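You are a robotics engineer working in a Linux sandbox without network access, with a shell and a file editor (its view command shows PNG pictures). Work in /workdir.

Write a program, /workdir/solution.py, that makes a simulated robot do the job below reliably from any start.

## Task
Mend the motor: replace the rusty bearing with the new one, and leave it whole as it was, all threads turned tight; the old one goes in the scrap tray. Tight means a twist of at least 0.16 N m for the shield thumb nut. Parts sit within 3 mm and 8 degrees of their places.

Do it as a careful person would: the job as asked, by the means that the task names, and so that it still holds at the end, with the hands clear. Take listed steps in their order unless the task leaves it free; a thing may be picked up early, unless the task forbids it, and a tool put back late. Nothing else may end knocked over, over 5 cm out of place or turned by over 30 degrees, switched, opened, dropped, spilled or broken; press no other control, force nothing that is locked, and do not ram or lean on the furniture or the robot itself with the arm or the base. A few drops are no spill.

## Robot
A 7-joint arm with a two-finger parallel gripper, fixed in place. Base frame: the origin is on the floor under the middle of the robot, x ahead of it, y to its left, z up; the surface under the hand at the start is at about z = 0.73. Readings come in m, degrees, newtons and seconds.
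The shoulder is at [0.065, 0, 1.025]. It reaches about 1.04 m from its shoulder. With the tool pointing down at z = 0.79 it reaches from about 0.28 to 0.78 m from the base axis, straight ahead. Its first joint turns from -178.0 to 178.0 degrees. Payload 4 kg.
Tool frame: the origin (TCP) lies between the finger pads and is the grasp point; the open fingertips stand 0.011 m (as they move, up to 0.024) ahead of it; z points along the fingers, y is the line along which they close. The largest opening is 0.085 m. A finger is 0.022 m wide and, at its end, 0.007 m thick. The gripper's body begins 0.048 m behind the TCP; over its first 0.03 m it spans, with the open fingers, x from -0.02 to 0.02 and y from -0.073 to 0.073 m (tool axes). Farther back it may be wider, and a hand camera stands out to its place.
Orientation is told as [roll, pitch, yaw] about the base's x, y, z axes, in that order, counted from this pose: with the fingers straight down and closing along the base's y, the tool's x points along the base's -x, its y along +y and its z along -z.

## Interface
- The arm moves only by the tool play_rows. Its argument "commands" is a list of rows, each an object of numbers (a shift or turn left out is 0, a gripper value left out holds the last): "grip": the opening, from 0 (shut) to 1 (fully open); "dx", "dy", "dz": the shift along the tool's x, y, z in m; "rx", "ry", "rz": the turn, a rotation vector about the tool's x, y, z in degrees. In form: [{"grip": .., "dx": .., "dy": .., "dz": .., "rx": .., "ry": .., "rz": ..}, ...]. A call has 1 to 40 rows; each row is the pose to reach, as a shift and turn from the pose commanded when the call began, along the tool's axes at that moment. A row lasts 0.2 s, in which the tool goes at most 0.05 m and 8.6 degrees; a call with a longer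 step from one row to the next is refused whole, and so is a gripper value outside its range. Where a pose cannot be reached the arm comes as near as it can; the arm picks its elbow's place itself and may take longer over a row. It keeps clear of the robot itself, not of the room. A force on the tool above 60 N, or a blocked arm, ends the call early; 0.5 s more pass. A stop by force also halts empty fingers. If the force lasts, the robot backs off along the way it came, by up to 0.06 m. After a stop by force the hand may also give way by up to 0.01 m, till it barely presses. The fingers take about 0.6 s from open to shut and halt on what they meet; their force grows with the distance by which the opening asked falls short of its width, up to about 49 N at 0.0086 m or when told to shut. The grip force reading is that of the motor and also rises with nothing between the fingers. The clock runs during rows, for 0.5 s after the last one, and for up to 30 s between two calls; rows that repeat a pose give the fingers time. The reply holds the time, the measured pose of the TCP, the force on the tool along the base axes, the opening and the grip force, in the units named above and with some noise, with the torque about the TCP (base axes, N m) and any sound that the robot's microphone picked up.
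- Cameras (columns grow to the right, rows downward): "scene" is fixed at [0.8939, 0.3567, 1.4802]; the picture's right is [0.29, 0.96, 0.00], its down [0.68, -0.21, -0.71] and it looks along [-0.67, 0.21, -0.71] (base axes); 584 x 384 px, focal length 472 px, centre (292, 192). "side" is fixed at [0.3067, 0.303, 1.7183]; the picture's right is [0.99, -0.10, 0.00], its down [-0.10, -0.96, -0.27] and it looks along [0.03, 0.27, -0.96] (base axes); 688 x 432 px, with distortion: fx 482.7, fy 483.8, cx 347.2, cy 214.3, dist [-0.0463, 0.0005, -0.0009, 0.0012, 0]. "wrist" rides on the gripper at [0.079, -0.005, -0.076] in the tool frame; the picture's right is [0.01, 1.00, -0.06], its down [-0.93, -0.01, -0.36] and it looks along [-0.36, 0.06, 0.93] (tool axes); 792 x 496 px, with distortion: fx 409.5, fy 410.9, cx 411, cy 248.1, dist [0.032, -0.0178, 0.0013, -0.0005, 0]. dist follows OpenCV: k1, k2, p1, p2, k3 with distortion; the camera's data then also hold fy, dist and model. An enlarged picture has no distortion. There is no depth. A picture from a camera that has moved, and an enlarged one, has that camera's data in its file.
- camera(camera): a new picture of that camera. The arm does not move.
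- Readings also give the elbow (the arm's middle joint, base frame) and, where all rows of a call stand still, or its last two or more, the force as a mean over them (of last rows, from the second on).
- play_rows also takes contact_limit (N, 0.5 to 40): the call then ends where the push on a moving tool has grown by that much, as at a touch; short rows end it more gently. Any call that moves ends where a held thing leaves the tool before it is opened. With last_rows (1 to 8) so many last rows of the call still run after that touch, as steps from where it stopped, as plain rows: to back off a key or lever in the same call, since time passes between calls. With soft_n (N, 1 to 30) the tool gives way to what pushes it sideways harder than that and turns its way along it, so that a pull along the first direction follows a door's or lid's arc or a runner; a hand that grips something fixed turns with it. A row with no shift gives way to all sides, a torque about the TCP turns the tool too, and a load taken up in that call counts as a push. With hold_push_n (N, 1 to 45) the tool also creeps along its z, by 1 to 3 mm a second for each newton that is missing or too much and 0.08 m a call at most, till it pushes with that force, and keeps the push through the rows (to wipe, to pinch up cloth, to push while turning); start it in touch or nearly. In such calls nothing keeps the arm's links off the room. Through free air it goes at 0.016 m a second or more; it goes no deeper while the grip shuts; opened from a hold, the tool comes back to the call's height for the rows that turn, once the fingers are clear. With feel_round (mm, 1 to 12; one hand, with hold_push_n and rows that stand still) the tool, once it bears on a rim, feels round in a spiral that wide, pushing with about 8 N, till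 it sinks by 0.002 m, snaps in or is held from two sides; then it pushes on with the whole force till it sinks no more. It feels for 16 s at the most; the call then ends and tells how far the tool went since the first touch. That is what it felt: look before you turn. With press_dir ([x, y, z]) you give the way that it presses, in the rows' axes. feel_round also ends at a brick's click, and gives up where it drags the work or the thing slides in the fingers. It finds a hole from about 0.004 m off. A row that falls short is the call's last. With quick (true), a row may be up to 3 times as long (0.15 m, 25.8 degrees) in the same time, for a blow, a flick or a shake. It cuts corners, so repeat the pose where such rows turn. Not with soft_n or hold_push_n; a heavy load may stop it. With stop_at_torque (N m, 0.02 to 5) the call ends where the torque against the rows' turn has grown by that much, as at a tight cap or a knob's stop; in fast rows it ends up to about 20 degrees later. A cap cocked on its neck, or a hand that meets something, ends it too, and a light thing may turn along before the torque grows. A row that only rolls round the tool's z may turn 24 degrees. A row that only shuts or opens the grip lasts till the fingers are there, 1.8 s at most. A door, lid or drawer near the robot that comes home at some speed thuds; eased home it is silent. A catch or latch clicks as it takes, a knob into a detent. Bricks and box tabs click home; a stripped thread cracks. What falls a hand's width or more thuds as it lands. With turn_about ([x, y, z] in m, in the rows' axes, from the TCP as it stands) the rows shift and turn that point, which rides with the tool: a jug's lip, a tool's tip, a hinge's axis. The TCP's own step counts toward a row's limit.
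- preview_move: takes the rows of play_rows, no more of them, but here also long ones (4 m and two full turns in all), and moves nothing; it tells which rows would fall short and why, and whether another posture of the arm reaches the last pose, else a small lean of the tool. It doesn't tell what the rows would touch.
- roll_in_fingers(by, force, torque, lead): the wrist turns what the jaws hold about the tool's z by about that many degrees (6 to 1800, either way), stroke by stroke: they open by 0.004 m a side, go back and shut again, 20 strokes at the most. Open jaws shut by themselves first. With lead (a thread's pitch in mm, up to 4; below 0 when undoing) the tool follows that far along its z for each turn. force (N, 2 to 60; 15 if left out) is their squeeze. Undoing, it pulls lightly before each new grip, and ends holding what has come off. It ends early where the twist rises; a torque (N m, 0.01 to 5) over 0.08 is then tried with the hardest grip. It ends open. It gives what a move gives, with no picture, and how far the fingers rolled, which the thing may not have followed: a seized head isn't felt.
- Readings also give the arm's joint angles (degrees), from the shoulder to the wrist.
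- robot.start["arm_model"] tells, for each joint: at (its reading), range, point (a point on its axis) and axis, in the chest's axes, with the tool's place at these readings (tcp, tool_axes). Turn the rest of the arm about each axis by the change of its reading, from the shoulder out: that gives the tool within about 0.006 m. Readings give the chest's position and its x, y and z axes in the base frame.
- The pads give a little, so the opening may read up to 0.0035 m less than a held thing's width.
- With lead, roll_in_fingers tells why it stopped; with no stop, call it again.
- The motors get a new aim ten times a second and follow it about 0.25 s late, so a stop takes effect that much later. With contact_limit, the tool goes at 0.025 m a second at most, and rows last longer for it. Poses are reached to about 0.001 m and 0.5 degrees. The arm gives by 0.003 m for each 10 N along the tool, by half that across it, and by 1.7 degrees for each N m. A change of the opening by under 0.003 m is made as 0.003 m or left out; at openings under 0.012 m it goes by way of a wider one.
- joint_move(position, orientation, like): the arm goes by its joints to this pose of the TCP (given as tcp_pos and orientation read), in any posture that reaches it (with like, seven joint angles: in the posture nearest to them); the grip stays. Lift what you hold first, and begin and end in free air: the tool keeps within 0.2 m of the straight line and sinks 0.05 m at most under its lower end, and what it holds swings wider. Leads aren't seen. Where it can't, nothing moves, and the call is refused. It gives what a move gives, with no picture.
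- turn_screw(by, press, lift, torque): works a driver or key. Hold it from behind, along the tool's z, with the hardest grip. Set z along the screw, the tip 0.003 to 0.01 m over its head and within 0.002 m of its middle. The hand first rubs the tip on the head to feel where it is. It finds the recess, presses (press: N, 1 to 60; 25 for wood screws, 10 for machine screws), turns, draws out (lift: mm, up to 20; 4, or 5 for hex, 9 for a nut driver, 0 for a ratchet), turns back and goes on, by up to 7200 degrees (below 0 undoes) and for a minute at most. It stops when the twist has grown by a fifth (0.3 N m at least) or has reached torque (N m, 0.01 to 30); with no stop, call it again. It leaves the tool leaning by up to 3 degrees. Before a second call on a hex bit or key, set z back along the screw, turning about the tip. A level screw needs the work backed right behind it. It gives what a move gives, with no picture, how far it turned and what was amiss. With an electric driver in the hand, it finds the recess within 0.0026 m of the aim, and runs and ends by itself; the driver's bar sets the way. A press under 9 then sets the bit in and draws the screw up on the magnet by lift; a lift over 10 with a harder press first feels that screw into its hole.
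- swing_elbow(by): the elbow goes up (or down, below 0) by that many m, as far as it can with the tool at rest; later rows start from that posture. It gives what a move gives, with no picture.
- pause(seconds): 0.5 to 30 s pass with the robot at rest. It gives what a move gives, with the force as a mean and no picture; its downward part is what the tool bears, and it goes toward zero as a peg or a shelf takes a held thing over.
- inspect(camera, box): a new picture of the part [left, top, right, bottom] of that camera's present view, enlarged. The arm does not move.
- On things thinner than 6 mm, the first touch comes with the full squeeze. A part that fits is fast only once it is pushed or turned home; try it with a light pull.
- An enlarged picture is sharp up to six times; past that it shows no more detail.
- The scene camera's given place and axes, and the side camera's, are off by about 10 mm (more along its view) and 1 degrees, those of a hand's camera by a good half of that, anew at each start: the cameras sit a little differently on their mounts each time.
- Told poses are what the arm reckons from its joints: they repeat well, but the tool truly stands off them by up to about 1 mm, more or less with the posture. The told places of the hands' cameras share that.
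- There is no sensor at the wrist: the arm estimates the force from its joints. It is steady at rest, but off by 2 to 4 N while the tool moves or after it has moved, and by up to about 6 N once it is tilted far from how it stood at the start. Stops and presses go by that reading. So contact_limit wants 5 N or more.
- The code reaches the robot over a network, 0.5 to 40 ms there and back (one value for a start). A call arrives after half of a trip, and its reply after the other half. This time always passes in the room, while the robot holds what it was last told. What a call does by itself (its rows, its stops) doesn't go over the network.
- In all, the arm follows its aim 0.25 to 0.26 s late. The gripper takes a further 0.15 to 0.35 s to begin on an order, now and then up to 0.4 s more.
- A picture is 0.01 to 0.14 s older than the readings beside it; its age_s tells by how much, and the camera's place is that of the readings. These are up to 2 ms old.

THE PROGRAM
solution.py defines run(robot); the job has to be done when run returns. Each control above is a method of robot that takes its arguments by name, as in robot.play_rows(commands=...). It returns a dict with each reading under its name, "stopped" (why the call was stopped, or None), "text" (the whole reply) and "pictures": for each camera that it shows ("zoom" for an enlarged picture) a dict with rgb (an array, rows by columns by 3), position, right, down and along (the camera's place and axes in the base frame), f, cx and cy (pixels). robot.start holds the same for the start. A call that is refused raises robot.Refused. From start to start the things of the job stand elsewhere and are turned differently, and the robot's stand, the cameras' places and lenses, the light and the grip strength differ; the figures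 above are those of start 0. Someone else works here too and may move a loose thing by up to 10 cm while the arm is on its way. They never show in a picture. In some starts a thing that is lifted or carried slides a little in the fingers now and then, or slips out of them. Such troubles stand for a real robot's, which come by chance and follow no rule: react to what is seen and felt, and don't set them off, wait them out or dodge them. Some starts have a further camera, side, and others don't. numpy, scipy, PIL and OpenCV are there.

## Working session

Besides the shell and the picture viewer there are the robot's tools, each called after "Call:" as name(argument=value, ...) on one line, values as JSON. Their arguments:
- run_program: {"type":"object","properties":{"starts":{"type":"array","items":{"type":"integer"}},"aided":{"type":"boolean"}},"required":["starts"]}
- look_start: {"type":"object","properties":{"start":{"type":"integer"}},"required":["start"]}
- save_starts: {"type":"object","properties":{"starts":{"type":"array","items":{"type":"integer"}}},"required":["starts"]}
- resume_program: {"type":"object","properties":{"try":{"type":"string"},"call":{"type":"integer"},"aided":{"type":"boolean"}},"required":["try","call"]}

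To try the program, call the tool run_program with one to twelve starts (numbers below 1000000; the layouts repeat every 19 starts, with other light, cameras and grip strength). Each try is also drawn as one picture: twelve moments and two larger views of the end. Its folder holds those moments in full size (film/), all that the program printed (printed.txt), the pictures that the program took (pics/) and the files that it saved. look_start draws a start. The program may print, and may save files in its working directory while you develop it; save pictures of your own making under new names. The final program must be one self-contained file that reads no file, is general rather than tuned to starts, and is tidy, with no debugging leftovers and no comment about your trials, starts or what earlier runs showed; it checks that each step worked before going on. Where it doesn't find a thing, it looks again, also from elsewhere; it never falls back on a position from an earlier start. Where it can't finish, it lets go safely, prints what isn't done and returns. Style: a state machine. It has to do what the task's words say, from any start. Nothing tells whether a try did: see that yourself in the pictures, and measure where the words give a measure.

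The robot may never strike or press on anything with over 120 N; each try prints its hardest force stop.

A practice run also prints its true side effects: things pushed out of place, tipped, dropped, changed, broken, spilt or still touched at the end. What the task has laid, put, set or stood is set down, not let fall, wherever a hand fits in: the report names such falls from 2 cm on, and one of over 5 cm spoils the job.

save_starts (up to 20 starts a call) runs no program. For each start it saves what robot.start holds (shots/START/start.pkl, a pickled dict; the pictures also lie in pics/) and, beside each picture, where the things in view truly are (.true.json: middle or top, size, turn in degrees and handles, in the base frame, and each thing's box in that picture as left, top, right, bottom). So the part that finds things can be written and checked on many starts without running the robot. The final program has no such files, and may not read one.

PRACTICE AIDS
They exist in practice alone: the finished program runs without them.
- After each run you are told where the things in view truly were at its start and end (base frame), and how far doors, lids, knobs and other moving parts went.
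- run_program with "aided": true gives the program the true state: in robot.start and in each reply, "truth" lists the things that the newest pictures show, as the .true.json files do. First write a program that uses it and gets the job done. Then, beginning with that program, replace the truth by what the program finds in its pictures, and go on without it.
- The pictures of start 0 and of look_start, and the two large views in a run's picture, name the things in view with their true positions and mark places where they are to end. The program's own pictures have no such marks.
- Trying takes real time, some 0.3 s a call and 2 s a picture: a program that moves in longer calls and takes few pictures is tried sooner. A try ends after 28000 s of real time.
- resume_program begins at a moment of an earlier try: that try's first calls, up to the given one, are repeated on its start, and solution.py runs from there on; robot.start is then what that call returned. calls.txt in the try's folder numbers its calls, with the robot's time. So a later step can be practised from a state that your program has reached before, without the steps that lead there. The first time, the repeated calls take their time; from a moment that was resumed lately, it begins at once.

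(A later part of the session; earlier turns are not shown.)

```bash
cd /workdir && sed -n 520,980p src/c_job.py
```

```text
                - 50 * np.minimum(np.min(gaps, axis=0), 0.018))
        wrist = (at - HAND_LENGTH * along - SHOULDER)[..., :2]
        span = np.linalg.norm(wrist, axis=-1)
        handy = (span > 0.33 + 0.1 * math.hypot(*along[:2])) & (abs(wrist @ along[:2]) < 0.35 * span)
        return np.where(handy & in_reach(self.cells + 0.14 * UP, along), cost, np.inf)

    def cheapest(self, costs):
        return self.cells[np.unravel_index(costs.argmin(), costs.shape)]

    def free_spot(self, part):
        """The bare place nearest to motor and robot that has room for the part and the hand."""
        return self.cheapest(self.spot_costs(part, fingers_down(self.motor.yaw)))

    def roomiest(self, part, ways):
        """The first key of ways whose hand pose has enough room, or else the most."""
        def merit(way):
            at, axes = ways[way]
            if abs(wrap(heading_of(axes) - azimuth(at))) > 165:
                return -math.inf
            room = min(self.hand_room(part, at, axes), 0.015)
            for side in (-1, 1):
                finger = at + axes @ [0, side * (self.opening(part.shape) / 2 + 0.005), 0.023]
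                if finger[2] < self.floor - 3 * MM:
                    room = min(room, -self.room_at(finger) - 0.012)
            return room - 0.05 * abs(axes[2, 1]) - 0.006 * list(ways).index(way) / len(ways)

        return max(ways, key=merit)

    def grip_pose(self, part, heading, pitch):
        """The hand's pose for gripping a part, whichever way up it lies."""
        shape, axis = part.shape, part.pose.axes()[:, 2]
        lean = math.hypot(*axis[:2])
        if part.pose.upright():
            tips = part.pose.point([0, 0, shape.tips + 9 * lean])
        else:
            drop = abs(axis[2]) * shape.height / 2 + lean * shape.radius - shape.tips
            middle = part.pose.point([0, 0, shape.height / 2])
            tips = middle + at_height(axis * shape.height / 3, -drop) * self.mm
        axes = hand_axes(tips + 0.07 * UP, heading, pitch)
        return tips - axes[:, 2] * fingertip(shape.waist * self.mm) + 0.011 * abs(axes[2, 0]) * UP, axes

    def best_grip(self, part):
        """The heading and pitch at which a part on the bench is gripped best; retries vary them."""
        shape, axis = part.shape, part.pose.axes()[:, 2]
        retries = max(self.setbacks[State.FETCH, part] - 1, 0)
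        if math.hypot(*axis[:2]) * shape.radius > 7:
            headings = math.degrees(math.atan2(axis[1], axis[0])) + np.array([0, -16, 16, 180])
        elif shape.period:
            turned = wrap(part.pose.yaw - part.twist - self.motor.yaw, shape.period)
            headings = self.motor.yaw + turned + TURNS
        else:
            headings = self.motor.yaw + 70 * retries + TURNS
        pitches = (0,) if axis[2] > 0.3 else (-20, -10, 0)
        if part.astray and retries:
            pitches += (-20, 20)
        return self.roomiest(part, {(heading, pitch): self.grip_pose(part, heading, pitch)
                                    for heading in headings for pitch in pitches})

    # ------------------------------------------------------------ looking

    def likely_places(self):
        """Where the fixed cameras show a fan or are aimed, then places all round the robot."""
        level = BENCH_Z + FAN.seat * MM
        views = [View(self.robot.camera(camera=name)["pictures"][name])
                 for name in ("side", "scene") if name in self.robot.start["pictures"]]
        aims = [Pose(view.onto_level(view.at + view.axes[:, 2], level)) for view in views]
        fans = [recognise(view, FAN, aim, 0.4, sizes=(0.94, 1, 1.06), size=0.05)
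                for view, aim in zip(views, aims)]
        places = [at_height(pose.at, level) for pose in fans + aims if pose]
        places += [at_height(SHOULDER, level) + spin(azimuth(self.arm.at) + side) @ [0.5, 0, 0]
                   for side in (0, 30, -30, 60, -60)]
        return [place for place in places if 0.3 < apart(place, SHOULDER) < 0.75]

    def lookouts(self, last):
        """Places to look for a thing: where it was last, round that, then round the motor."""
        places = [] if last is None else [at_height(last.at, self.floor)]
        places += [places[0] + spin(a) @ [0.09, 0, 0] for a in range(0, 360, 90) if last]
        places += [self.motor.point([x, y, 0]) for x, y in
                   ((330, -90), (330, 90), (0, 110), (-260, 90), (-260, -90), (0, -110))]
        for index, place in enumerate(places):
            if 0.3 < apart(place, SHOULDER) < 0.88:
                self.hover(place, 0.28 if index else 0.22)
                yield self.arm.view(), place

    def locate_motor(self):
        shape = self.motor_shape()
        edges = joined(shape.face, shape.detail)
        for heading in (0, 0, 60, -60):
            self.hover(self.motor.at, turned=heading)
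            view = self.arm.view()
            pose = recognise(view, shape, self.motor, 0.12)
            if pose:
                if self.fan.place is not Place.MOTOR:
                    pose = replace(pose, yaw=plate_heading([view], pose, self.motor.yaw))
                pose = fit([self.arm.close_up(view, edges, pose)], edges, pose, 1.5 * MM, yaw=3)
                shifted, self.motor = apart(pose.at, self.motor.at), pose
                if shifted < 0.01:
                    return
        raise Setback("the motor is not to be seen")

    def locate_tray(self):
        for view, place in self.lookouts(self.tray):
            tray = find_tray(view, place + TRAY_RIM * UP)
            if tray:
                self.tray = tray
                return view
        raise Setback("the tray is not to be seen")

    def is_scrapped(self):
        """Looks whether the old bearing lies in the tray, and notes it."""
        view = self.locate_tray()
        guess = Pose(at_height(self.tray.at, self.floor + TRAY_FLOOR), 0, self.motor.size)
        pose = recognise(view, BEARING, guess, 0.045, z=0.01)
        if pose:
            self.old.place, self.old.pose, self.old.astray = Place.TRAY, pose, False
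        return bool(pose)

    def taken(self, view, part):
        """The circles of the bench that other things fill, as the camera sees them."""
        tops = [(p.pose.point([0, 0, p.shape.height / 2]), p.shape.radius) for p in (*self.stack, self.old)
                if p is not part and p.pose and p.place in (Place.BENCH, Place.TRAY) and not p.astray]
        tops += [(self.motor.point([x, 0, z]), r) for x, z, r in
                 ((0, 10, 50), (0, 60, 45), (0, 120, 20), (STUD_X, 70, 16), (-STUD_X, 70, 16))]
        return [(view.onto_level(top, self.floor + 0.01), r * self.mm) for top, r in tops]

    def spot_on_bench(self, view, part, place, radius, mistaken=()):
        """The pose of a part that stands upright within radius of the place, or None."""
        guess = Pose(at_height(place, self.floor), part.pose.yaw if part.pose else 0, self.motor.size)
        return recognise(view, part.shape, guess, radius, [*self.taken(view, part), *mistaken],
                         z=0.005, tilt=0.1 * part.astray)

    def sightings(self, view, part, place, mistaken):
        """Tries in turn whether a part stands on the bench, lies on the motor or has fallen over."""
        shape, motor = part.shape, self.motor
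        yield self.spot_on_bench(view, part, place, 0.16, mistaken)
        top = BLADES_Z if self.fan.place is Place.MOTOR else NUT.seat
        on_top = replace(motor, at=motor.point([0, 0, top]))
        if shape.barrels:
            alike = [self.seat(nut) for nut in self.nuts if nut.place is Place.MOTOR or shape is CAP]
            alike = mistaken + [(pose.at, 0.015) for pose in alike]
            if part.astray:
                yield recognise(view, shape, on_top, 0.08, [(motor.at, 0.015), *alike], z=0.01)
            yield self.spot_fallen(view, part, place, 0.16, mistaken + self.taken(view, part))
            if part.astray and shape is NUT:
                yield self.spot_fallen(view, part, on_top.at, 0.07, alike)
        else:
            if part.astray:
                yield recognise_askew(view, shape, on_top, 0.07, mistaken)
            yield recognise_askew(view, shape, replace(motor, at=place), 0.16, mistaken)

    def spot_fallen(self, view, part, place, radius, taken):
        """Enlarges the small lumps round a place; the pose of the one most like the part, or None."""
        lumps = find_lumps(view, place + 0.01 * UP, radius, taken)
        guesses = [Pose(at - 0.01 * UP, 0, self.motor.size) for at in lumps if self.room_at(at) > -0.07]
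        guesses = [guess for guess in guesses if part.colour_fits(view, guess)][:3]
        matches = [attitude(self.arm.close_up(view, CAP.face, guess), part.shape, guess) for guess in guesses]
        matches = [(support, pose) for support, pose in matches
                   if not covered(pose.point([0, 0, part.shape.height / 2]), taken)]
        return max([(0.42, None), *matches], key=itemgetter(0))[1]

    def locate(self, part):
        """Looks for a loose part; True once the hand stands close above it."""
        last, mistaken = part.pose, []
        for view, place in self.lookouts(last):
            poses = self.sightings(view, part, place, mistaken)
            pose = next((pose for pose in poses if pose and part.colour_fits(view, pose)), None)
            if pose:
                part.pose = pose
                part.pose = self.examine(part) or last
                if part.pose is not last:
                    return True
                mistaken.append((pose.at, 0.012))
        return False

    def examine(self, part):
        """Goes close above a part and measures its pose; None if it proves not to be there."""
        arm, shape = self.arm, part.shape
        edges, yaw = joined(shape.face, shape.detail), 3 * bool(shape.period)
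        guess, (heading, pitch) = part.pose, self.best_grip(part)
        if shape.barrels:
            foot = guess.point([0, 0, shape.height / 2]) - shape.height / 2 * self.mm * UP
            guess = replace(guess, at=foot, tilt=(0, 0))
        room = self.hand_room(part, *self.grip_pose(part, heading, pitch))
        failures = self.setbacks[State.FETCH, part]
        if room < 0 and failures and self.make_room(part):
            raise Setback("other parts leave no room for the fingers")
        if room < -0.012:
            return None
        if part.astray and failures % 2:  # something may have hidden it from that side
            heading -= math.copysign(45, wrap(heading - azimuth(guess.at)))
        near = guess.point([0, 0, shape.height]) + 0.055 * UP
        while self.hand_room(part, near, hand_axes(near, heading)) < 3 * MM:
            near = near + 0.01 * UP
        self.hover(at_height(near, self.floor), turned=heading - self.motor.yaw)
        arm.glide(near, hand_axes(near, heading), contact_limit=2 * TOUCH)
        view = arm.view()
        pose = recognise(view, shape, guess, 0.02, z=0.01, tilt=0.1 * part.astray)
        view = arm.close_up(view, edges, pose or guess)
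        if shape.barrels:
            support, fallen = attitude(view, shape, pose or guess)
            if support < 0.5 or not part.colour_fits(view, fallen):
                return None
            if not fallen.upright():
                return fit([view], outline_from(view, shape, fallen), fallen, MM, z=0.01, tilt=0.05)
        if not pose or not part.colour_fits(view, pose):
            return None
        pose = fit([view], edges, pose, MM, z=0.01, yaw=yaw, tilt=0.1 * part.astray)
        matches, height = [(view.support(edges, pose) - 0.1, pose)], shape.height * self.mm
        for level in (self.floor, self.floor - BOARD):
            foot = view.onto_level(pose.point([0, 0, shape.height]), level + height) - height * UP
            standing = fit([view], edges, Pose(foot, pose.yaw, pose.size), MM, yaw=yaw)
            matches.append((view.support(edges, standing), standing))
        return max(matches, key=itemgetter(0))[1]

    def held_pose(self):
        axes = self.arm.axes @ self.hold.axes
        tilt = np.cross(UP, axes[:, 2])
        level = turn(-tilt) @ axes
        return Pose(self.arm.at + self.arm.axes @ self.hold.foot,
                    math.degrees(math.atan2(level[1, 0], level[0, 0])), self.motor.size, tuple(tilt[:2]))

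    def measure_hold(self):
        """Compares the held part with how it looked before, and follows any slide in the fingers."""
        arm, hold, shape = self.arm, self.hold, self.part.shape
        edges = joined(shape.face, shape.detail)
        pose = self.held_pose()
        view = arm.close_up(arm.view(), edges, pose)
        pose = fit([view], edges, pose, 2.5 * MM, xy=0.003, z=0.003, yaw=3 * bool(shape.period), tilt=0.1)
        seen = ((pose.at - arm.at) @ arm.axes, arm.axes.T @ pose.axes())
        if view.support(edges, pose) < 0.5:
            hold.true = False
            return False
        if not hold.seen:
            hold.seen, hold.true = seen, abs(seen[0][0] - hold.foot[0]) < 2.5 * MM
        shift, tipped = seen[0] - hold.seen[0], seen[1] @ hold.seen[1].T
        slide = max(np.linalg.norm(shift), 0.04 * Rotation.from_matrix(tipped).magnitude())
        if slide > MM:
            self.hold = Hold(hold.foot + shift, tipped @ hold.axes, seen, hold.true and slide < 4 * MM)
        return slide > MM

    # ------------------------------------------------------------ handling

    def clear_height(self):
        """The TCP's height at which fingers and load pass over the motor."""
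        hanging = max(0.024, self.hold.foot[2] if self.hold else 0)
        return self.floor + MOTOR_HEIGHT * self.mm + 0.025 + hanging

    def travel(self, at, axes):
        """Goes to a pose over everything that stands on the bench."""
        arm, clear = self.arm, self.clear_height()
        if apart(arm.aim, at) > 0.02:
            arm.rise(clear)
            if at[2] < clear - MM:
                over = at_height(at, clear)
                arm.glide(over, axes if in_reach(over, axes[:, 2]) else hand_axes(over, heading_of(axes)))
        arm.glide(at, axes)

    def hover(self, place, height=0.0, turned=0.0):
        """Points the hand at a place on the bench from at least that height."""
        height = max(height, self.clear_height() - self.floor)
        axes = hand_axes(place, self.motor.yaw + turned, standoff=1.05 * height)
        self.travel(place + axes[:, 2] * height / axes[2, 2], axes)

    def grasp(self, part, heading, pitch):
        arm, (at, axes) = self.arm, self.grip_pose(part, heading, pitch)
        if abs(wrap(heading - heading_of(arm.axes))) > 25:
            arm.rise(self.clear_height())
            self.travel(at + 0.05 * UP, axes)
        arm.glide(at_height(at, arm.aim[2]), axes)
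        if arm.feel(at - arm.aim) and arm.at[2] > at[2] + (7 if part.astray else 2) * MM:
            raise Setback("the fingers met something on their way down")
        arm.grip(0)
        foot, held = (part.pose.at - arm.at) @ arm.axes, axes.T @ part.pose.axes()
        squared = turn(np.cross(held[:, 2], held[:, 2] * [1, 0, 1]))  # by the pads, as they close
        self.hold = Hold(foot * [1, 0, 1], squared @ held)
        self.check_grip()

    def is_gripped(self):
        return self.arm.squeeze > 5 and -4 * MM < self.arm.width - self.part.shape.waist * self.mm < 3 * MM

    def check_grip(self):
        if not self.is_gripped():
            raise Setback("it is not in the fingers")

    def hand_for(self, pose, heading):
        """The tool's pose that puts the held part at the pose, with this heading if the part's is free."""
        axes = pose.axes() @ self.hold.axes.T
        if self.part.astray or not self.part.shape.period:
            axes = spin(heading - heading_of(axes)) @ axes
        top = pose.at - axes @ self.hold.foot + 0.03 * UP
        if not in_reach(top, axes[:, 2]):
            axes = hand_axes(top, heading_of(axes))
        return pose.at - axes @ self.hold.foot, axes

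    def bring_over(self, pose, heading, gap):
        """Carries the held part to gap above the pose; gives the TCP's place for the pose itself."""
        for _ in range(3):
            at, axes = self.hand_for(pose, heading)
            self.travel(at + gap * UP, axes)
            self.check_grip()
            if not self.measure_hold():
                break
        return at

    def set_down(self, pose, heading):
        """Lowers the held part till it stands, and lets go; False if it meets something else."""
        high = self.arm.touch_down(self.bring_over(pose, heading, 0.06)[2])
        self.check_grip()
        if abs(high) > LEEWAY:
            return False
        self.part.pose, self.part.place, self.part.astray, self.hold = pose, Place.BENCH, False, None
        self.arm.grip(self.opening(self.part.shape))
        return True

    def slide(self, z):
        """Works the gripped part along the shaft till the TCP is at z; False if it sticks.

        A bearing is twisted to and fro on the way, which takes most of the friction away.
        """
        arm, stalls = self.arm, 0
        way = math.copysign(1, z - arm.at[2])
        while way * (z - arm.at[2]) > 0 and stalls < 5:
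            before = arm.at[2]
            lead = way * (8 + 3 * stalls) * MM + before - arm.aim[2]
            if self.part.shape is BEARING:
                swings = (20, 40, 20, 0, -20, -40, -20, 0)
                arm.twirl([(lead * i / len(swings), swing, None) for i, swing in enumerate(swings, 1)])
            else:
                arm.shift(lead * UP, 5 * MM)
            self.check_grip()
            stalls = stalls + 1 if way * (arm.at[2] - before) < MM else 0
        if abs(arm.at[2] - arm.aim[2]) > 2 * MM:
            arm.relax()
        return stalls < 5

    def feel_for(self, part):
        """Sets the fingertips on a mounted part; tells how far its top is above where it belongs."""
        arm, shape, seat = self.arm, part.shape, self.seat(part)
        width = shape.straddle * self.mm
        at = seat.point([0, 0, shape.height]) + fingertip(width) * UP
        highest = at[2] + (part.pin - shape.seat) * self.mm
        above = np.clip(arm.aim[2] + (shape.height - shape.tips) * self.mm, at[2], highest) + 0.008
        arm.rise(above)
        arm.grip(width)
        self.travel(at_height(at, above), hand_axes(at, self.motor.yaw))
        high = arm.touch_down(at[2])
        if high < -3 * MM:
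            self.lose(part)
            raise Setback("it is not on the motor")
        part.pose = replace(seat, at=seat.at + high * UP)
        return high

    @staticmethod
    def offsets():
        yield np.zeros(3)
        for radius, count in ((0.8 * MM, 6), (1.7 * MM, 10)):
            for index in range(count):
                yield spin(360 * index / count) @ [radius, 0, 0]

    # ------------------------------------------------------------ the nuts

    def strokes(self, count, way, firm=False):
        """Turns the nut between the open fingers: way is 1 for on, -1 for off.

        Unless it is firm, the grip is so light that it slips once the nut is tight.
        """
        opened = NUT.waist * self.mm + 8 * MM
        squeeze = 0 if firm else NUT.waist * self.mm - 3 * MM
        parts = np.linspace(0, 1, 6)
        there = [(-way * PITCH * STROKE / 360 * f, way * STROKE * f) for f in parts]
        stroke = [(*step, squeeze) for step in there] + [(*step, opened) for step in there[::-1]]
        for done in range(0, count, 3):
            self.arm.twirl(stroke * min(3, count - done))

    def reach_for_nut(self, nut, tips, heading):
        arm = self.arm
        at = self.motor.point([nut.x, 0, tips]) + fingertip(NUT.waist * self.mm) * UP
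        arm.rise(at[2] + 0.025)
        arm.grip(self.opening(NUT))
        self.travel(at + 0.025 * UP, hand_axes(at, heading))
        if arm.feel(at - arm.aim):
            raise Setback("the fingers met something on their way down")

    def unscrew(self, nut):
        arm = self.arm
        self.reach_for_nut(nut, 71, self.motor.yaw - STROKE / 2)
        for count in (18, 2, 2, 6, 12):
            self.strokes(2, -1, firm=True)
            self.strokes(count, -1)
            arm.grip(0)
            arm.twirl([(PITCH * f / 3, -STROKE * f, None) for f in np.linspace(0.2, 1, 5)])
            self.check_grip()
            start = arm.at[2]
            arm.shift(3 * MM * UP, MM)
            if arm.at[2] - start > 1.8 * MM:
                self.hold = Hold((3.2 * self.mm + fingertip(arm.width)) * UP, arm.aim_axes.T)
                self.measure_hold()
                return arm.shift(0.012 * UP, 4 * MM)
            arm.shift(-(3 * MM + PITCH / 3) * UP)
            arm.grip(self.opening(NUT))
            arm.twirl([(0, STROKE * f, None) for f in np.linspace(0.2, 1, 5)])
        raise Setback("it does not come off")

    def screw_on(self, nut):
        """Runs the nut down till it stands a turn or two above its seat."""
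        for _ in range(4):
            turns = self.feel_for(nut) / PITCH - 1.7
            if turns < 1:
                return
            self.reach_for_nut(nut, 71, self.motor.yaw + STROKE / 2)
            self.strokes(int(turns * 360 / STROKE), 1)
        raise Setback("it does not run down its thread")

    def tighten(self, nut):
        """Rolls the nut on till it has resisted twice; while the pads slip, it grips harder and asks less.

        The wrist may miss the twist of a nut that is seated already, so such a nut gets short rolls.
        """
        proofs = int(any(self.resists(nut, by, 20, TIGHTENING) for by in [SHORT_ROLL] + [LONG_ROLL] * 12))
        for slips in range(8):
            proofs += self.resists(nut, SHORT_ROLL, 20 + 3 * slips, TIGHTENING - 0.012 * slips)
            if proofs == 2:
                return
        raise Setback("it does not come tight")

    def resists(self, nut, by, force, torque):
        """Rolls the nut on once; True if the wrist felt the torque, or the whole motor turned along."""
        before = self.seat(nut)
        self.reach_for_nut(nut, 69, self.motor.yaw + by / 2)
        reply = self.robot.roll_in_fingers(by=by, force=force, torque=torque, lead=PITCH / MM)
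        felt = "torque asked" in self.arm.read(reply)
        self.arm.lose_aim()
        self.locate_motor()
        dragged = before.yaw - self.motor.yaw > 6 and apart(before.at, self.seat(nut).at) < 0.01
        if dragged:
            self.swing_back(nut, before.yaw)
        return felt or dragged

    def swing_back(self, nut, yaw):
        """Takes the motor by its shield and swings it round the nut, back to that heading."""
        arm, pivot, angle = self.arm, self.seat(nut).at, yaw - self.motor.yaw
        self.part, self.shield.pose = self.shield, self.seat(self.shield)
        arm.grip(self.opening(SHIELD))
        self.grasp(self.shield, yaw - angle / 2, 0)
        arm.play([(pivot + spin(a) @ (arm.aim - pivot), spin(a) @ arm.aim_axes, None)
                  for a in np.linspace(0, angle, 25)])
        self.hold = None
        arm.grip(self.opening(SHIELD))
        self.locate_motor()
        self.part = nut
        if abs(yaw - self.motor.yaw) > 10:
            raise Setback("the motor has turned along and does not swing back")


def run(robot):
    Repair(robot).run()
```

Call:
run_program(starts=[327,1004,1088,29,1])

```text
start 327: the program ran to its end; ended at 15 s after 18 calls; force stops 0; side effects: none; picture: runs/052_start327/film.png
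truly, at the start (base frame, m): new bearing middle [0.455, 0.327, 0.751], turned -3.0 degrees; motor end shield middle [0.303, 0.433, 0.814], turned -3.0 degrees; motor fan middle [0.303, 0.44, 0.841], turned -3.0 degrees; shield thumb nut middle [0.241, 0.436, 0.817], turned -3.0 degrees; shaft cap middle [0.303, 0.433, 0.871], turned -3.0 degrees; motor scrap top [0.585, 0.326, 0.75], turned -167.0 degrees; blue shirt middle [-0.17, 0.638, 0.782], its own corners (two of the hem, then the upper outer ends) [[-0.076, 0.642, 0.742], [-0.181, 0.62, 0.74], [-0.083, 0.763, 0.751], [-0.104, 0.575, 0.74]], the middle of its top edge [-0.279, 0.676, 0.744], 12% lying open
truly, at the end (base frame, m): new bearing middle [0.455, 0.327, 0.751], turned -3.0 degrees; motor end shield middle [0.303, 0.433, 0.814], turned -3.0 degrees; motor fan middle [0.303, 0.44, 0.841], turned -3.0 degrees; shaft cap middle [0.303, 0.433, 0.871], turned -3.0 degrees; motor scrap top [0.585, 0.326, 0.75], turned -167.0 degrees; fan motor middle [0.303, 0.433, 0.81], turned -3.0 degrees; motor job board middle [0.302, 0.423, 0.741], turned -3.0 degrees
FIND_MOTOR, motor: stopped in row 2: the arm was blocked (arm near the robot's body); the commanded pose is now the measured one
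FIND_MOTOR, motor: the move left the arm's reach
FIND_MOTOR, motor: the move left the arm's reach
FIND_MOTOR, motor: the move left the arm's reach
FIND_MOTOR, motor: stopped in row 2: the arm was blocked (arm near the robot's body); the commanded pose is now the measured one
FIND_MOTOR, motor: the move left the arm's reach
Not done: the new bearing is not in place; the rusty bearing is not in the tray
sim 15.2 real 14 calls 18 pics 4

start 1004: the program ran to its end; ended at 37 s after 40 calls; force stops 0; side effects: none; picture: runs/052_start1004/film.png
truly, at the start (base frame, m): new bearing middle [0.462, 0.351, 0.75], turned -4.0 degrees; motor end shield middle [0.312, 0.455, 0.812], turned -4.0 degrees; motor fan middle [0.313, 0.461, 0.838], turned -4.0 degrees; shield thumb nut middle [0.251, 0.459, 0.817], turned 37.0 degrees; shield thumb nut middle [0.373, 0.45, 0.815], turned -4.0 degrees; shaft cap middle [0.312, 0.455, 0.869], turned -4.0 degrees; motor scrap top [0.583, 0.342, 0.748], turned 176.0 degrees; fan motor middle [0.312, 0.455, 0.808], turned -4.0 degrees
truly, at the end (base frame, m): new bearing middle [0.462, 0.351, 0.75], turned -4.0 degrees; motor end shield middle [0.312, 0.455, 0.812], turned -4.0 degrees; motor fan middle [0.313, 0.461, 0.838], turned -4.0 degrees; shield thumb nut middle [0.251, 0.459, 0.817], turned 37.0 degrees; shield thumb nut middle [0.373, 0.45, 0.815], turned -4.0 degrees; shaft cap middle [0.312, 0.455, 0.869], turned -4.0 degrees; motor scrap top [0.583, 0.342, 0.748], turned 176.0 degrees; fan motor middle [0.312, 0.455, 0.808], turned -4.0 degrees; motor job board middle [0.311, 0.445, 0.739], turned -4.0 degrees; motor leaflet middle [0.315, 0.747, 0.865], turned -3.0 degrees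; scrap tray middle [0.583, 0.342, 0.755], turned 176.0 degrees
stopped by hook
sim 37.4 real 42 calls 40 pics 15

start 1088: the program ran to its end; ended at 37 s after 38 calls; force stops 0; side effects: none; picture: runs/052_start1088/film.png
truly, at the start (base frame, m): new bearing middle [0.352, 0.492, 0.749], turned 12.0 degrees; motor end shield middle [0.178, 0.554, 0.809], turned 12.0 degrees; motor fan middle [0.176, 0.56, 0.835], turned 12.0 degrees; shield thumb nut middle [0.12, 0.541, 0.812], turned 12.0 degrees; shield thumb nut middle [0.235, 0.566, 0.814], turned 176.0 degrees; shaft cap middle [0.178, 0.554, 0.864], turned 12.0 degrees; motor scrap top [0.486, 0.514, 0.748], turned 4.0 degrees; fan motor middle [0.178, 0.554, 0.805], turned 12.0 degrees; motor job board middle [0.18, 0.544, 0.739], turned 12.0 degrees
truly, at the end (base frame, m): new bearing middle [0.352, 0.492, 0.749], turned 12.0 degrees; motor end shield middle [0.178, 0.554, 0.809], turned 12.0 degrees; motor fan middle [0.176, 0.56, 0.835], turned 12.0 degrees; shield thumb nut middle [0.12, 0.541, 0.812], turned 12.0 degrees; shield thumb nut middle [0.235, 0.566, 0.814], turned 176.0 degrees; shaft cap middle [0.178, 0.554, 0.864], turned 12.0 degrees; motor scrap top [0.486, 0.514, 0.748], turned 4.0 degrees; fan motor middle [0.178, 0.554, 0.805], turned 12.0 degrees; motor job board middle [0.18, 0.544, 0.739], turned 12.0 degrees; scrap tray middle [0.486, 0.514, 0.755], turned 4.0 degrees; motor leaflet middle [0.21, 0.912, 0.866], turned 5.0 degrees
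stopped by hook
sim 36.9 real 42 calls 38 pics 15

start 29: the program ran to its end; ended at 42 s after 40 calls; force stops 0; side effects: none; picture: runs/052_start29/film.png
truly, at the start (base frame, m): new bearing middle [0.191, -0.61, 0.753], turned -105.0 degrees; motor end shield middle [0.321, -0.492, 0.812], turned -105.0 degrees; motor fan middle [0.327, -0.493, 0.837], turned -105.0 degrees; shield thumb nut middle [0.336, -0.436, 0.815], turned -105.0 degrees; shield thumb nut middle [0.307, -0.547, 0.816], turned -153.0 degrees; shaft cap middle [0.321, -0.492, 0.866], turned -105.0 degrees; motor scrap top [0.162, -0.722, 0.752], turned -105.0 degrees; scrap tray middle [0.162, -0.722, 0.759], turned -105.0 degrees
truly, at the end (base frame, m): new bearing middle [0.191, -0.61, 0.753], turned -105.0 degrees; motor end shield middle [0.321, -0.492, 0.812], turned -105.0 degrees; motor fan middle [0.327, -0.493, 0.837], turned -105.0 degrees; shield thumb nut middle [0.336, -0.436, 0.815], turned -105.0 degrees; shield thumb nut middle [0.307, -0.547, 0.816], turned -153.0 degrees; shaft cap middle [0.321, -0.492, 0.866], turned -105.0 degrees; motor scrap top [0.162, -0.722, 0.752], turned -105.0 degrees; fan motor middle [0.321, -0.492, 0.808], turned -105.0 degrees; motor job board middle [0.312, -0.489, 0.743], turned -105.0 degrees; motor leaflet middle [0.62, -0.541, 0.87], turned -113.0 degrees; scrap tray middle [0.162, -0.722, 0.759], turned -105.0 degrees
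stopped by hook
sim 42.4 real 47 calls 40 pics 15

start 1: the program ran to its end; ended at 39 s after 38 calls; force stops 0; side effects: none; picture: runs/052_start1/film.png
truly, at the start (base frame, m): new bearing middle [0.235, 0.486, 0.745], turned 57.0 degrees; motor end shield middle [0.083, 0.636, 0.819], turned 15.0 degrees; motor fan middle [0.082, 0.643, 0.846], turned 15.0 degrees; shield thumb nut middle [0.024, 0.621, 0.824], turned -38.0 degrees; shield thumb nut middle [0.143, 0.652, 0.822], turned 15.0 degrees; shaft cap middle [0.083, 0.636, 0.876], turned 15.0 degrees; motor scrap top [0.368, 0.616, 0.755], turned 15.0 degrees
truly, at the end (base frame, m): new bearing middle [0.235, 0.486, 0.745], turned 57.0 degrees; motor end shield middle [0.083, 0.636, 0.819], turned 15.0 degrees; motor fan middle [0.082, 0.643, 0.846], turned 15.0 degrees; shield thumb nut middle [0.024, 0.621, 0.824], turned -38.0 degrees; shield thumb nut middle [0.143, 0.652, 0.822], turned 15.0 degrees; shaft cap middle [0.083, 0.636, 0.876], turned 15.0 degrees; motor scrap top [0.368, 0.616, 0.755], turned 15.0 degrees; fan motor middle [0.083, 0.636, 0.815], turned 15.0 degrees; motor job board middle [0.086, 0.627, 0.746], turned 15.0 degrees; motor leaflet middle [0.111, 0.932, 0.873], turned 21.0 degrees; scrap tray middle [0.368, 0.616, 0.762], turned 15.0 degrees
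stopped by hook
sim 39.0 real 39 calls 38 pics 15
```

```bash
cd /workdir && cat runs/052_start327/calls.txt | cut -c1-400; cat src/b_arm.py; ls runs | grep 327
```

```text
1 1.2 s play_rows
2 2.0 s play_rows
3 2.7 s play_rows
4 3.6 s play_rows
5 4.4 s play_rows
6 5.7 s play_rows
7 6.4 s play_rows
8 9.0 s play_rows
9 9.7 s play_rows
10 11.1 s play_rows
11 11.1 s camera
12 11.1 s camera
13 12.6 s play_rows
14 13.3 s play_rows
15 14.0 s play_rows
16 14.1 s camera
17 14.1 s camera
18 15.2 s play_rows


# ---------------------------------------------------------------- the arm

SHOULDER = np.array([0.06, 0.0, 1.025])
WRIST_REACH, HAND_LENGTH = 0.728, 0.31
ZERO_ORIENTATION = np.diag([-1.0, 1.0, -1.0])
FULL_OPENING = 0.085
TOUCH = 7.0  # N
LEEWAY = 0.014  # how far from the expected height a touch may come


class Setback(Exception):
    """A step did not work out."""


def azimuth(point):
    return math.degrees(math.atan2(point[1] - SHOULDER[1], point[0] - SHOULDER[0]))


def fingertip(width):
    """How far the fingertips stand ahead of the TCP at this opening."""
    return math.sqrt(0.055 ** 2 - (width / 2 - 0.0072) ** 2) - 0.031


def in_reach(at, direction=-UP):
    return np.linalg.norm(at - HAND_LENGTH * direction - SHOULDER, axis=-1) < WRIST_REACH


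def heading_of(axes):
    return math.degrees(math.atan2(axes[1, 0], axes[0, 0]))


def fingers_down(heading, pitch=0.0):
    """Tool axes with the camera standing out toward the heading; a pitch swings the fingers that way."""
    return spin(heading) @ np.diag([1.0, -1.0, -1.0]) @ turn([0, math.radians(pitch), 0])


def hand_axes(at, heading, pitch=0.0, standoff=0.0):
    """Tool axes that point down at a place, leaning outward as far as the arm's reach demands."""
    hinge = spin(azimuth(at)) @ [0, -1, 0]
    for lean in np.radians(range(60)):
        axes = turn(hinge * lean) @ fingers_down(heading, pitch)
        if in_reach(at - standoff * axes[:, 2], axes[:, 2]):
            return axes
    raise Setback("the place is out of reach")


class Arm:
    """The robot's moves in base axes. It keeps the pose last commanded, from which rows count."""

    def __init__(self, robot):
        self.robot = robot
        self.camera_error, self.snapped = np.zeros(6), False
        self.read(robot.start)
        self.lose_aim()

    def read(self, reply):
        self.at = np.array(reply["tcp_pos"])
        orientation = Rotation.from_euler("xyz", reply["orientation"], degrees=True)
        self.axes = orientation.as_matrix() @ ZERO_ORIENTATION
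        self.force = np.array(reply["contact_force"])
        self.width, self.squeeze = reply["gripper_width"], reply["grip_force"]
        self.snapped |= "snap" in str(reply.get("heard"))
        self.joints = reply["joint angles"]
        return reply["stopped"] or ""

    def lose_aim(self):
        """Lets the measured pose stand in for the commanded one till the next glide."""
        self.aim, self.aim_axes, self.aim_known = self.at, self.axes, False

    def play(self, steps, **options):
        """Plays steps of (position, axes, opening or None); True if a touch ended them."""
        rows = []
        for at, axes, width in steps:
            rotation = Rotation.from_matrix(self.aim_axes.T @ axes).as_rotvec(degrees=True)
            values = np.r_[(at - self.aim) @ self.aim_axes, rotation].round(6)
            rows.append(dict(zip(("dx", "dy", "dz", "rx", "ry", "rz"), values.tolist())))
            if width is not None:
                rows[-1]["grip"] = float(min(width / FULL_OPENING, 1))
        reply = self.robot.play_rows(commands=rows, **options)
        stopped = self.read(reply)
        if "as much as was asked" in stopped:
            way = at - self.aim
            self.aim = self.aim + way * ((self.at - self.aim) @ way) / (way @ way)
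            self.aim_known = False
            return True
        if stopped or "out of reach" in reply["text"]:
            self.lose_aim()
            raise Setback(stopped or "the move left the arm's reach")
        self.aim, self.aim_axes = at, axes
        return False

    def glide(self, at, axes, **options):
        """A straight move through free air, rolling the way that the last joint allows."""
        start, ends = self.aim, (self.aim_axes, axes)
        first, last = map(heading_of, ends)
        wound = self.joints[6] + wrap(first - azimuth(start) - self.joints[6])
        roll = wrap(last - azimuth(at)) - wound + wrap(azimuth(at) - azimuth(start))
        lean, final_lean = (Rotation.from_matrix(a @ fingers_down(heading_of(a)).T).as_rotvec() for a in ends)
        tipping = math.degrees(np.linalg.norm(final_lean - lean))
        count = math.ceil(max(np.linalg.norm(at - start) / 0.035, (abs(roll) + tipping) / 8, 1))
        steps = [(start + f * (at - start),
                  turn(lean + f * (final_lean - lean)) @ fingers_down(first + f * roll), None)
                 for f in np.arange(1, count + 1) / count]
        size = math.ceil(count / math.ceil(max(abs(roll) / 100 + tipping / 50, count / 40)))
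        for begin in range(0, count, size):
            if self.play(steps[begin:begin + size], **options):
                self.lose_aim()
                raise Setback("the hand met something")
            self.settle()

    def settle(self):
        """Raises an elbow that has swung aside, and makes the commanded pose exactly known."""
        if abs(self.joints[2]) > 30:
            self.read(self.robot.swing_elbow(by=0.3))
            self.aim_known = False
        if not self.aim_known:
            angles = Rotation.from_matrix(self.aim_axes @ ZERO_ORIENTATION).as_euler("xyz", degrees=True)
            with suppress(self.robot.Refused):
                self.read(self.robot.joint_move(position=self.aim.tolist(),
                                                orientation=angles.tolist(), like=self.joints))
                self.aim_known = True

    def shift(self, by, step=0.03, **options):
        count = int(np.clip(math.ceil(np.linalg.norm(by) / step), 1, 40))
        return self.play([(self.aim + by * i / count, self.aim_axes, None)
                          for i in range(1, count + 1)], **options)

    def twirl(self, steps):
        """Plays steps of (rise, clockwise turn in degrees, opening or None) about the vertical."""
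        self.play([(self.aim + rise * UP, spin(-degrees) @ self.aim_axes, width)
                   for rise, degrees, width in steps])

    def feel(self, by, step=0.005):
        """A straight move that ends at a touch; True if it touched."""
        return self.shift(by, step, contact_limit=TOUCH)

    def touch_down(self, z):
        """Sinks till it touches, expecting that with the TCP at z; tells how much higher it did."""
        drop = self.aim[2] - z - 6 * MM
        if drop > 6 * MM:
            self.feel(-drop * UP)
        if not self.feel((z - LEEWAY - self.aim[2]) * UP, 2 * MM):
            return -math.inf
        return self.at[2] - z

    def rise(self, z):
        """Goes straight up to z, leaning only where the reach has come to its end."""
        level = z
        while level > self.aim[2] and not in_reach(at_height(self.aim, level), self.aim_axes[:, 2]):
            level -= 5 * MM
        if level > self.aim[2] + MM:
            self.shift((level - self.aim[2]) * UP)
        if z > self.aim[2] + MM:
            top = at_height(self.aim, z)
            self.glide(top, hand_axes(top, heading_of(self.aim_axes)))

    def get_clear(self, z):
        """Rises to z after a mishap, by way of another posture where this one does not allow it."""
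        try:
            self.rise(z)
        except Setback:
            self.aim = at_height(self.at, z + 0.05)
            self.aim_axes = hand_axes(self.aim, heading_of(self.axes))
            self.settle()
            self.lose_aim()

    def relax(self):
        """Takes back what the arm is pushing or pulling with."""
        with suppress(Setback):
            self.shift(self.at - self.aim, 0.01)

    def press(self, newtons):
        """Presses down that hard, or till something snaps home; tells how far it sank."""
        idle, start = self.force, self.at[2]
        for _ in range(30):
            load = self.force - idle
            if load[2] > newtons or self.snapped:
                break
            with suppress(Setback):
                self.shift(np.r_[0.1 * MM * load[:2], -3.5 * MM], 2 * MM)
        self.relax()
        return start - self.at[2]

    def grip(self, width):
        self.play([(self.aim, self.aim_axes, width)])

    def view(self):
        """The wrist camera's picture, once the arm has come to rest."""
        self.read(self.robot.pause(seconds=0.5))
        return View(self.robot.camera(camera="wrist")["pictures"]["wrist"], self.camera_error)

    def close_up(self, view, edges, pose):
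        """An enlarged picture of the part of the wrist camera's view that holds the outline."""
        pixels = view.project(pose.point(edges[:, :3]))
        low, high = pixels.min(0), pixels.max(0)
        extent = view.size * np.clip(((high - low + 40) / view.size).max(), 0.25, 1)
        if extent[0] > 0.75 * view.size[0]:
            return view
        corner = np.clip((low + high - extent) / 2, 0, view.size - extent)
        box = np.r_[corner, corner + extent].astype(int).tolist()
        return View(self.robot.inspect(camera="wrist", box=box)["pictures"]["zoom"], self.camera_error)
048_start327
049_start327
050_start327
052_start327
```

View /workdir/runs/052_start327/film.png

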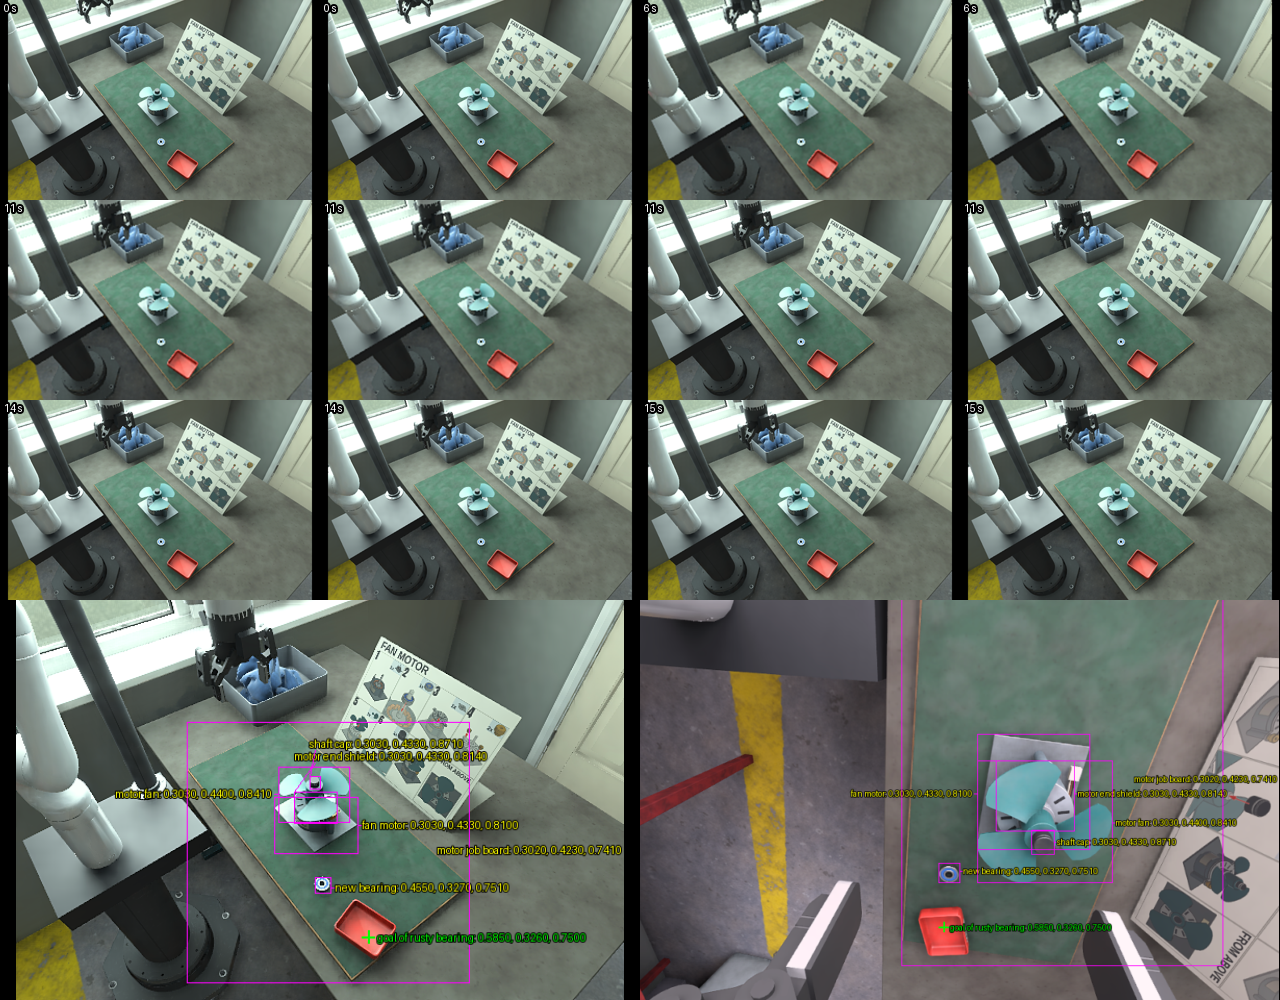

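```bash
cd /workdir && cat dev/rec.py; cat src/z_debug.py; for r in 048 049 052; do echo == $r; ls runs/${r}_start327; head -20 runs/${r}_start327/printed.txt | cut -c1-300; done
```

```text
import sys,pickle,glob,re; sys.path[:0]=['/workdir/src','/workdir/dev']
exec(''.join(open('/workdir/src/'+f).read() for f in('a_vision.py','b_arm.py','c_job.py')))
class Run:
    def __init__(s,name):
        s.d='/workdir/runs/'+name; s.R=pickle.load(open(s.d+'/rec.pkl','rb')); s.log=open(s.d+'/log.txt').read().split('\n')
        files=sorted((f for f in glob.glob(s.d+'/pics/*.png') if not f.split('/')[-1].startswith('000')),key=lambda f:int(f.split('/')[-1].split('_')[0]))
        s.P=[None]; last=s.R[0][2]
        for n,k,r in s.R[1:]:
            if isinstance(r,str): continue
            if n not in('camera','inspect'): last=r
            for p in r['pictures'].values(): s.P.append((p,files[len(s.P)-1] if len(s.P)<=len(files) else None,last))
        l=[x for x in s.log if ' err ' in x]
        s.err=np.array(eval(l[-1].split(' err ')[1].split()[0]))/1000 if l else np.zeros(6)
        s.motor=s.pose(l[-1]) if l else None
    def pose(s,line):
        a=re.search(r'\(([-\d.,]+)\|([-\d.]+)\|([-\d.]+)\|',line); return Pose(np.array(eval(a[1]))/1000,float(a[2]),float(a[3]))
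    def pic(s,i): p,f,_=s.P[i]; return {**p,'rgb':cv2.imread(f)[:,:,::-1].copy()}
    def view(s,i): return View(s.pic(i),s.err)
    def tool(s,i):
        l=s.P[i][2]; return np.array(l['tcp_pos']),Rotation.from_euler('xyz',l['orientation'],degrees=True).as_matrix()@ZERO_ORIENTATION
    def lines(s,key):
        part=state=None
        for x in s.log:
            m=re.search(r'STATE (\w+) (.*) \d+$',x)
            if m: state,part=m[1],m[2]
            elif key in x and ' . ' not in x and 'SETBACK' not in x: yield int(re.search(r' p(\d+)',x)[1]),state,part,x
SH={'cap':CAP,'fan':FAN,'first nut':NUT,'second nut':NUT,'shield':SHIELD,'rusty bearing':BEARING,'new bearing':BEARING}
def draw(v,items,w=440,text=''):
    im=v.rgb.astype(np.uint8).copy()
    for e,p,c in items:
        for u in v.project(p.point(e[:,:3])): cv2.circle(im,tuple(np.clip(u*16,-1e5,1e5).astype(int)),28,c,-1,cv2.LINE_AA,4)
    im=cv2.resize(im,(w,w*496//792),interpolation=cv2.INTER_AREA); cv2.putText(im,text,(4,14),0,.45,(255,255,0),1); return im
def sheet(ims,cols):
    ims=ims+[ims[0]*0]*(-len(ims)%cols); cv2.imwrite('/tmp/m.png',np.vstack([np.hstack(ims[i:i+cols]) for i in range(0,len(ims),cols)])[:,:,::-1])
class Replay:
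    class Refused(Exception): pass
    def __init__(s,run): s.run=run; s.i=1; s.p=1; s.start=run.R[0][2]
    def __getattr__(s,name):
        def call(**k):
            n,_,r=s.run.R[s.i]; s.i+=1
            assert n==name,(n,name,s.i)
            if isinstance(r,str): raise s.Refused(r)
            r=dict(r); pics={}
            for c in r['pictures']: pics[c]=s.run.pic(s.p); s.p+=1
            r['pictures']=pics; return r
        return call


# ======== development hooks (not part of the final file)
import pickle, time, traceback
_L = open("log.txt", "w"); _REC = []; _T0 = time.time(); _S = {"n": 0, "t": 0, "truth": None, "pics": 0}
def log(*a):
    print(f"{_S['n']:4d} {_S['t']:6.1f} p{_S['pics']:<3d}", *a, file=_L, flush=True)
def f1(v, k=1000): return ",".join(f"{x*k:.1f}" for x in np.ravel(v))
def fp(p): return None if p is None else f"({f1(p.at)}|{p.yaw:.1f}|{p.size:.4f}|{f1(p.tilt,57.3)})"
class _Rob:
    def __init__(s, r): s.r = r; s.start = r.start; s.Refused = r.Refused; _S["truth"] = r.start.get("truth"); _REC.append(("start", {}, _strip(r.start)))
    def __getattr__(s, name):
        def call(**k):
            try: rep = getattr(s.r, name)(**k)
            except s.Refused as e: _REC.append((name, k, str(e))); log("REFUSED", name, e); raise
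            _S["n"] += 1; _S["t"] = rep.get("t", _S["t"]); _S["truth"] = rep.get("truth") or _S["truth"]
            _S["pics"] += len(rep.get("pictures") or ())
            _REC.append((name, k, _strip(rep)))
            if name not in ("camera", "inspect"):
                log("    .", name[:5], len(k.get("commands", ())), f1(rep["tcp_pos"]), "o", f1(rep["orientation"], 1), "F", f1(rep["contact_force"], 1), "w", f1(rep["gripper_width"]), rep["grip_force"], "j3 %.0f" % rep["joint angles"][2], (rep["stopped"] or "")[:45], rep.get("heard", ""), rep.get("fingers rolled", ""))
            return rep
        return call
def _strip(rep):
    return {**rep, "pictures": {n: {k: v for k, v in p.items() if k != "rgb"} for n, p in (rep.get("pictures") or {}).items()}}
_NAMES = {"cap": "shaft cap", "fan": "motor fan", "shield": "motor end shield", "first nut": "shield thumb nut", "second nut": "shield thumb nut"}
def _tr(name): return [(f1(t.get("centre", t.get("top"))), t["yaw"], t.get("tilt")) for t in _S["truth"] or () if t["name"] == _NAMES.get(name, name)]
def _hook(name, after):
    plain = getattr(Repair, name)
    def f(self, *a, **k):
        if name.upper() in State.__members__: log("STATE", name, self.part.name if self.part else "", int(time.time() - _T0))
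        try: out = plain(self, *a, **k)
        except Setback as e: log("SETBACK", name, e); raise
        except Exception: log("CRASH", name, traceback.format_exc()[-900:]); raise
        text = after(self, out, *a)
        if text is not None: log(" ", name, text)
        if STOP(self, name): raise KeyboardInterrupt
        return out
    setattr(Repair, name, f)
def _tl(ax): return f1(Rotation.from_matrix(ax @ np.diag([1., -1, -1])).as_rotvec(degrees=True), 1)
_AFTER = dict(
    find_motor=lambda s, o: fp(s.motor),
    calibrate=lambda s, o: f"{fp(s.motor)} err {f1(s.arm.camera_error)} twist {s.fan.twist:.1f} true {[(t['centre'], t['yaw'], t['size'][0] / .16, t['foot_top_z']) for t in _S['truth'] or () if t['name'] == 'fan motor']}",
    survey=lambda s, o: f"tray {fp(s.tray)} new {fp(s.new.pose)} spots {[f1(((p.spot - s.motor.at) @ s.motor.axes())[:2]) for p in s.stack[1:] if p.spot is not None]}",
    locate_motor=lambda s, o, *a: f"{fp(s.motor)} {_tr('fan motor')}",
    locate_tray=lambda s, o: f"{fp(s.tray)} {_tr('motor scrap')}",
    locate=lambda s, o, p, *a: f"{fp(p.pose)} {_tr(p.name)}",
    spot_fallen=lambda s, o, *a: f"{fp(o)} {_tr(s.part.name)}",
    examine=lambda s, o, p: None if o else f"rejected {fp(p.pose)} {_tr(p.name)}",
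    measure_hold=lambda s, o: f"foot {f1(s.hold.foot)} {'SLID' if o else ''} true {s.hold.true} {_tr(s.part.name)}",
    feel_for=lambda s, o, p: f"{o * 1000:.2f}")
for _n in {*_AFTER, *(n.lower() for n in State.__members__ if n != "END")}: _hook(_n, _AFTER.get(_n, lambda *a: None))
def run(robot):
    global JOB
    try:
        JOB = Repair(_Rob(robot)); JOB.run()
    except KeyboardInterrupt: print("stopped by hook")
    except Exception: print(traceback.format_exc()[-900:])
    finally:
        pickle.dump(_REC, open("rec.pkl", "wb")); print("sim", _S["t"], "real", int(time.time() - _T0), "calls", _S["n"], "pics", _S["pics"])
== 048
calls.txt
film
film.png
pics
printed.txt
solution.py
FIND_MOTOR, motor: the move left the arm's reach
The motor is mended.
== 049
calls.txt
film
film.png
log.txt
pics
printed.txt
rec.pkl
solution.py
FIND_MOTOR, motor: the move left the arm's reach
FETCH, cap: stopped in row 6: the held thing left the tool; the commanded pose is now the measured one
The motor is mended.
sim 1312.4 real 1987 calls 811 pics 166
== 052
calls.txt
film
film.png
log.txt
pics
printed.txt
rec.pkl
solution.py
FIND_MOTOR, motor: stopped in row 2: the arm was blocked (arm near the robot's body); the commanded pose is now the measured one
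FIND_MOTOR, motor: the move left the arm's reach
FIND_MOTOR, motor: the move left the arm's reach
FIND_MOTOR, motor: the move left the arm's reach
FIND_MOTOR, motor: stopped in row 2: the arm was blocked (arm near the robot's body); the commanded pose is now the measured one
FIND_MOTOR, motor: the move left the arm's reach
Not done: the new bearing is not in place; the rusty bearing is not in the tray
sim 15.2 real 14 calls 18 pics 4
```

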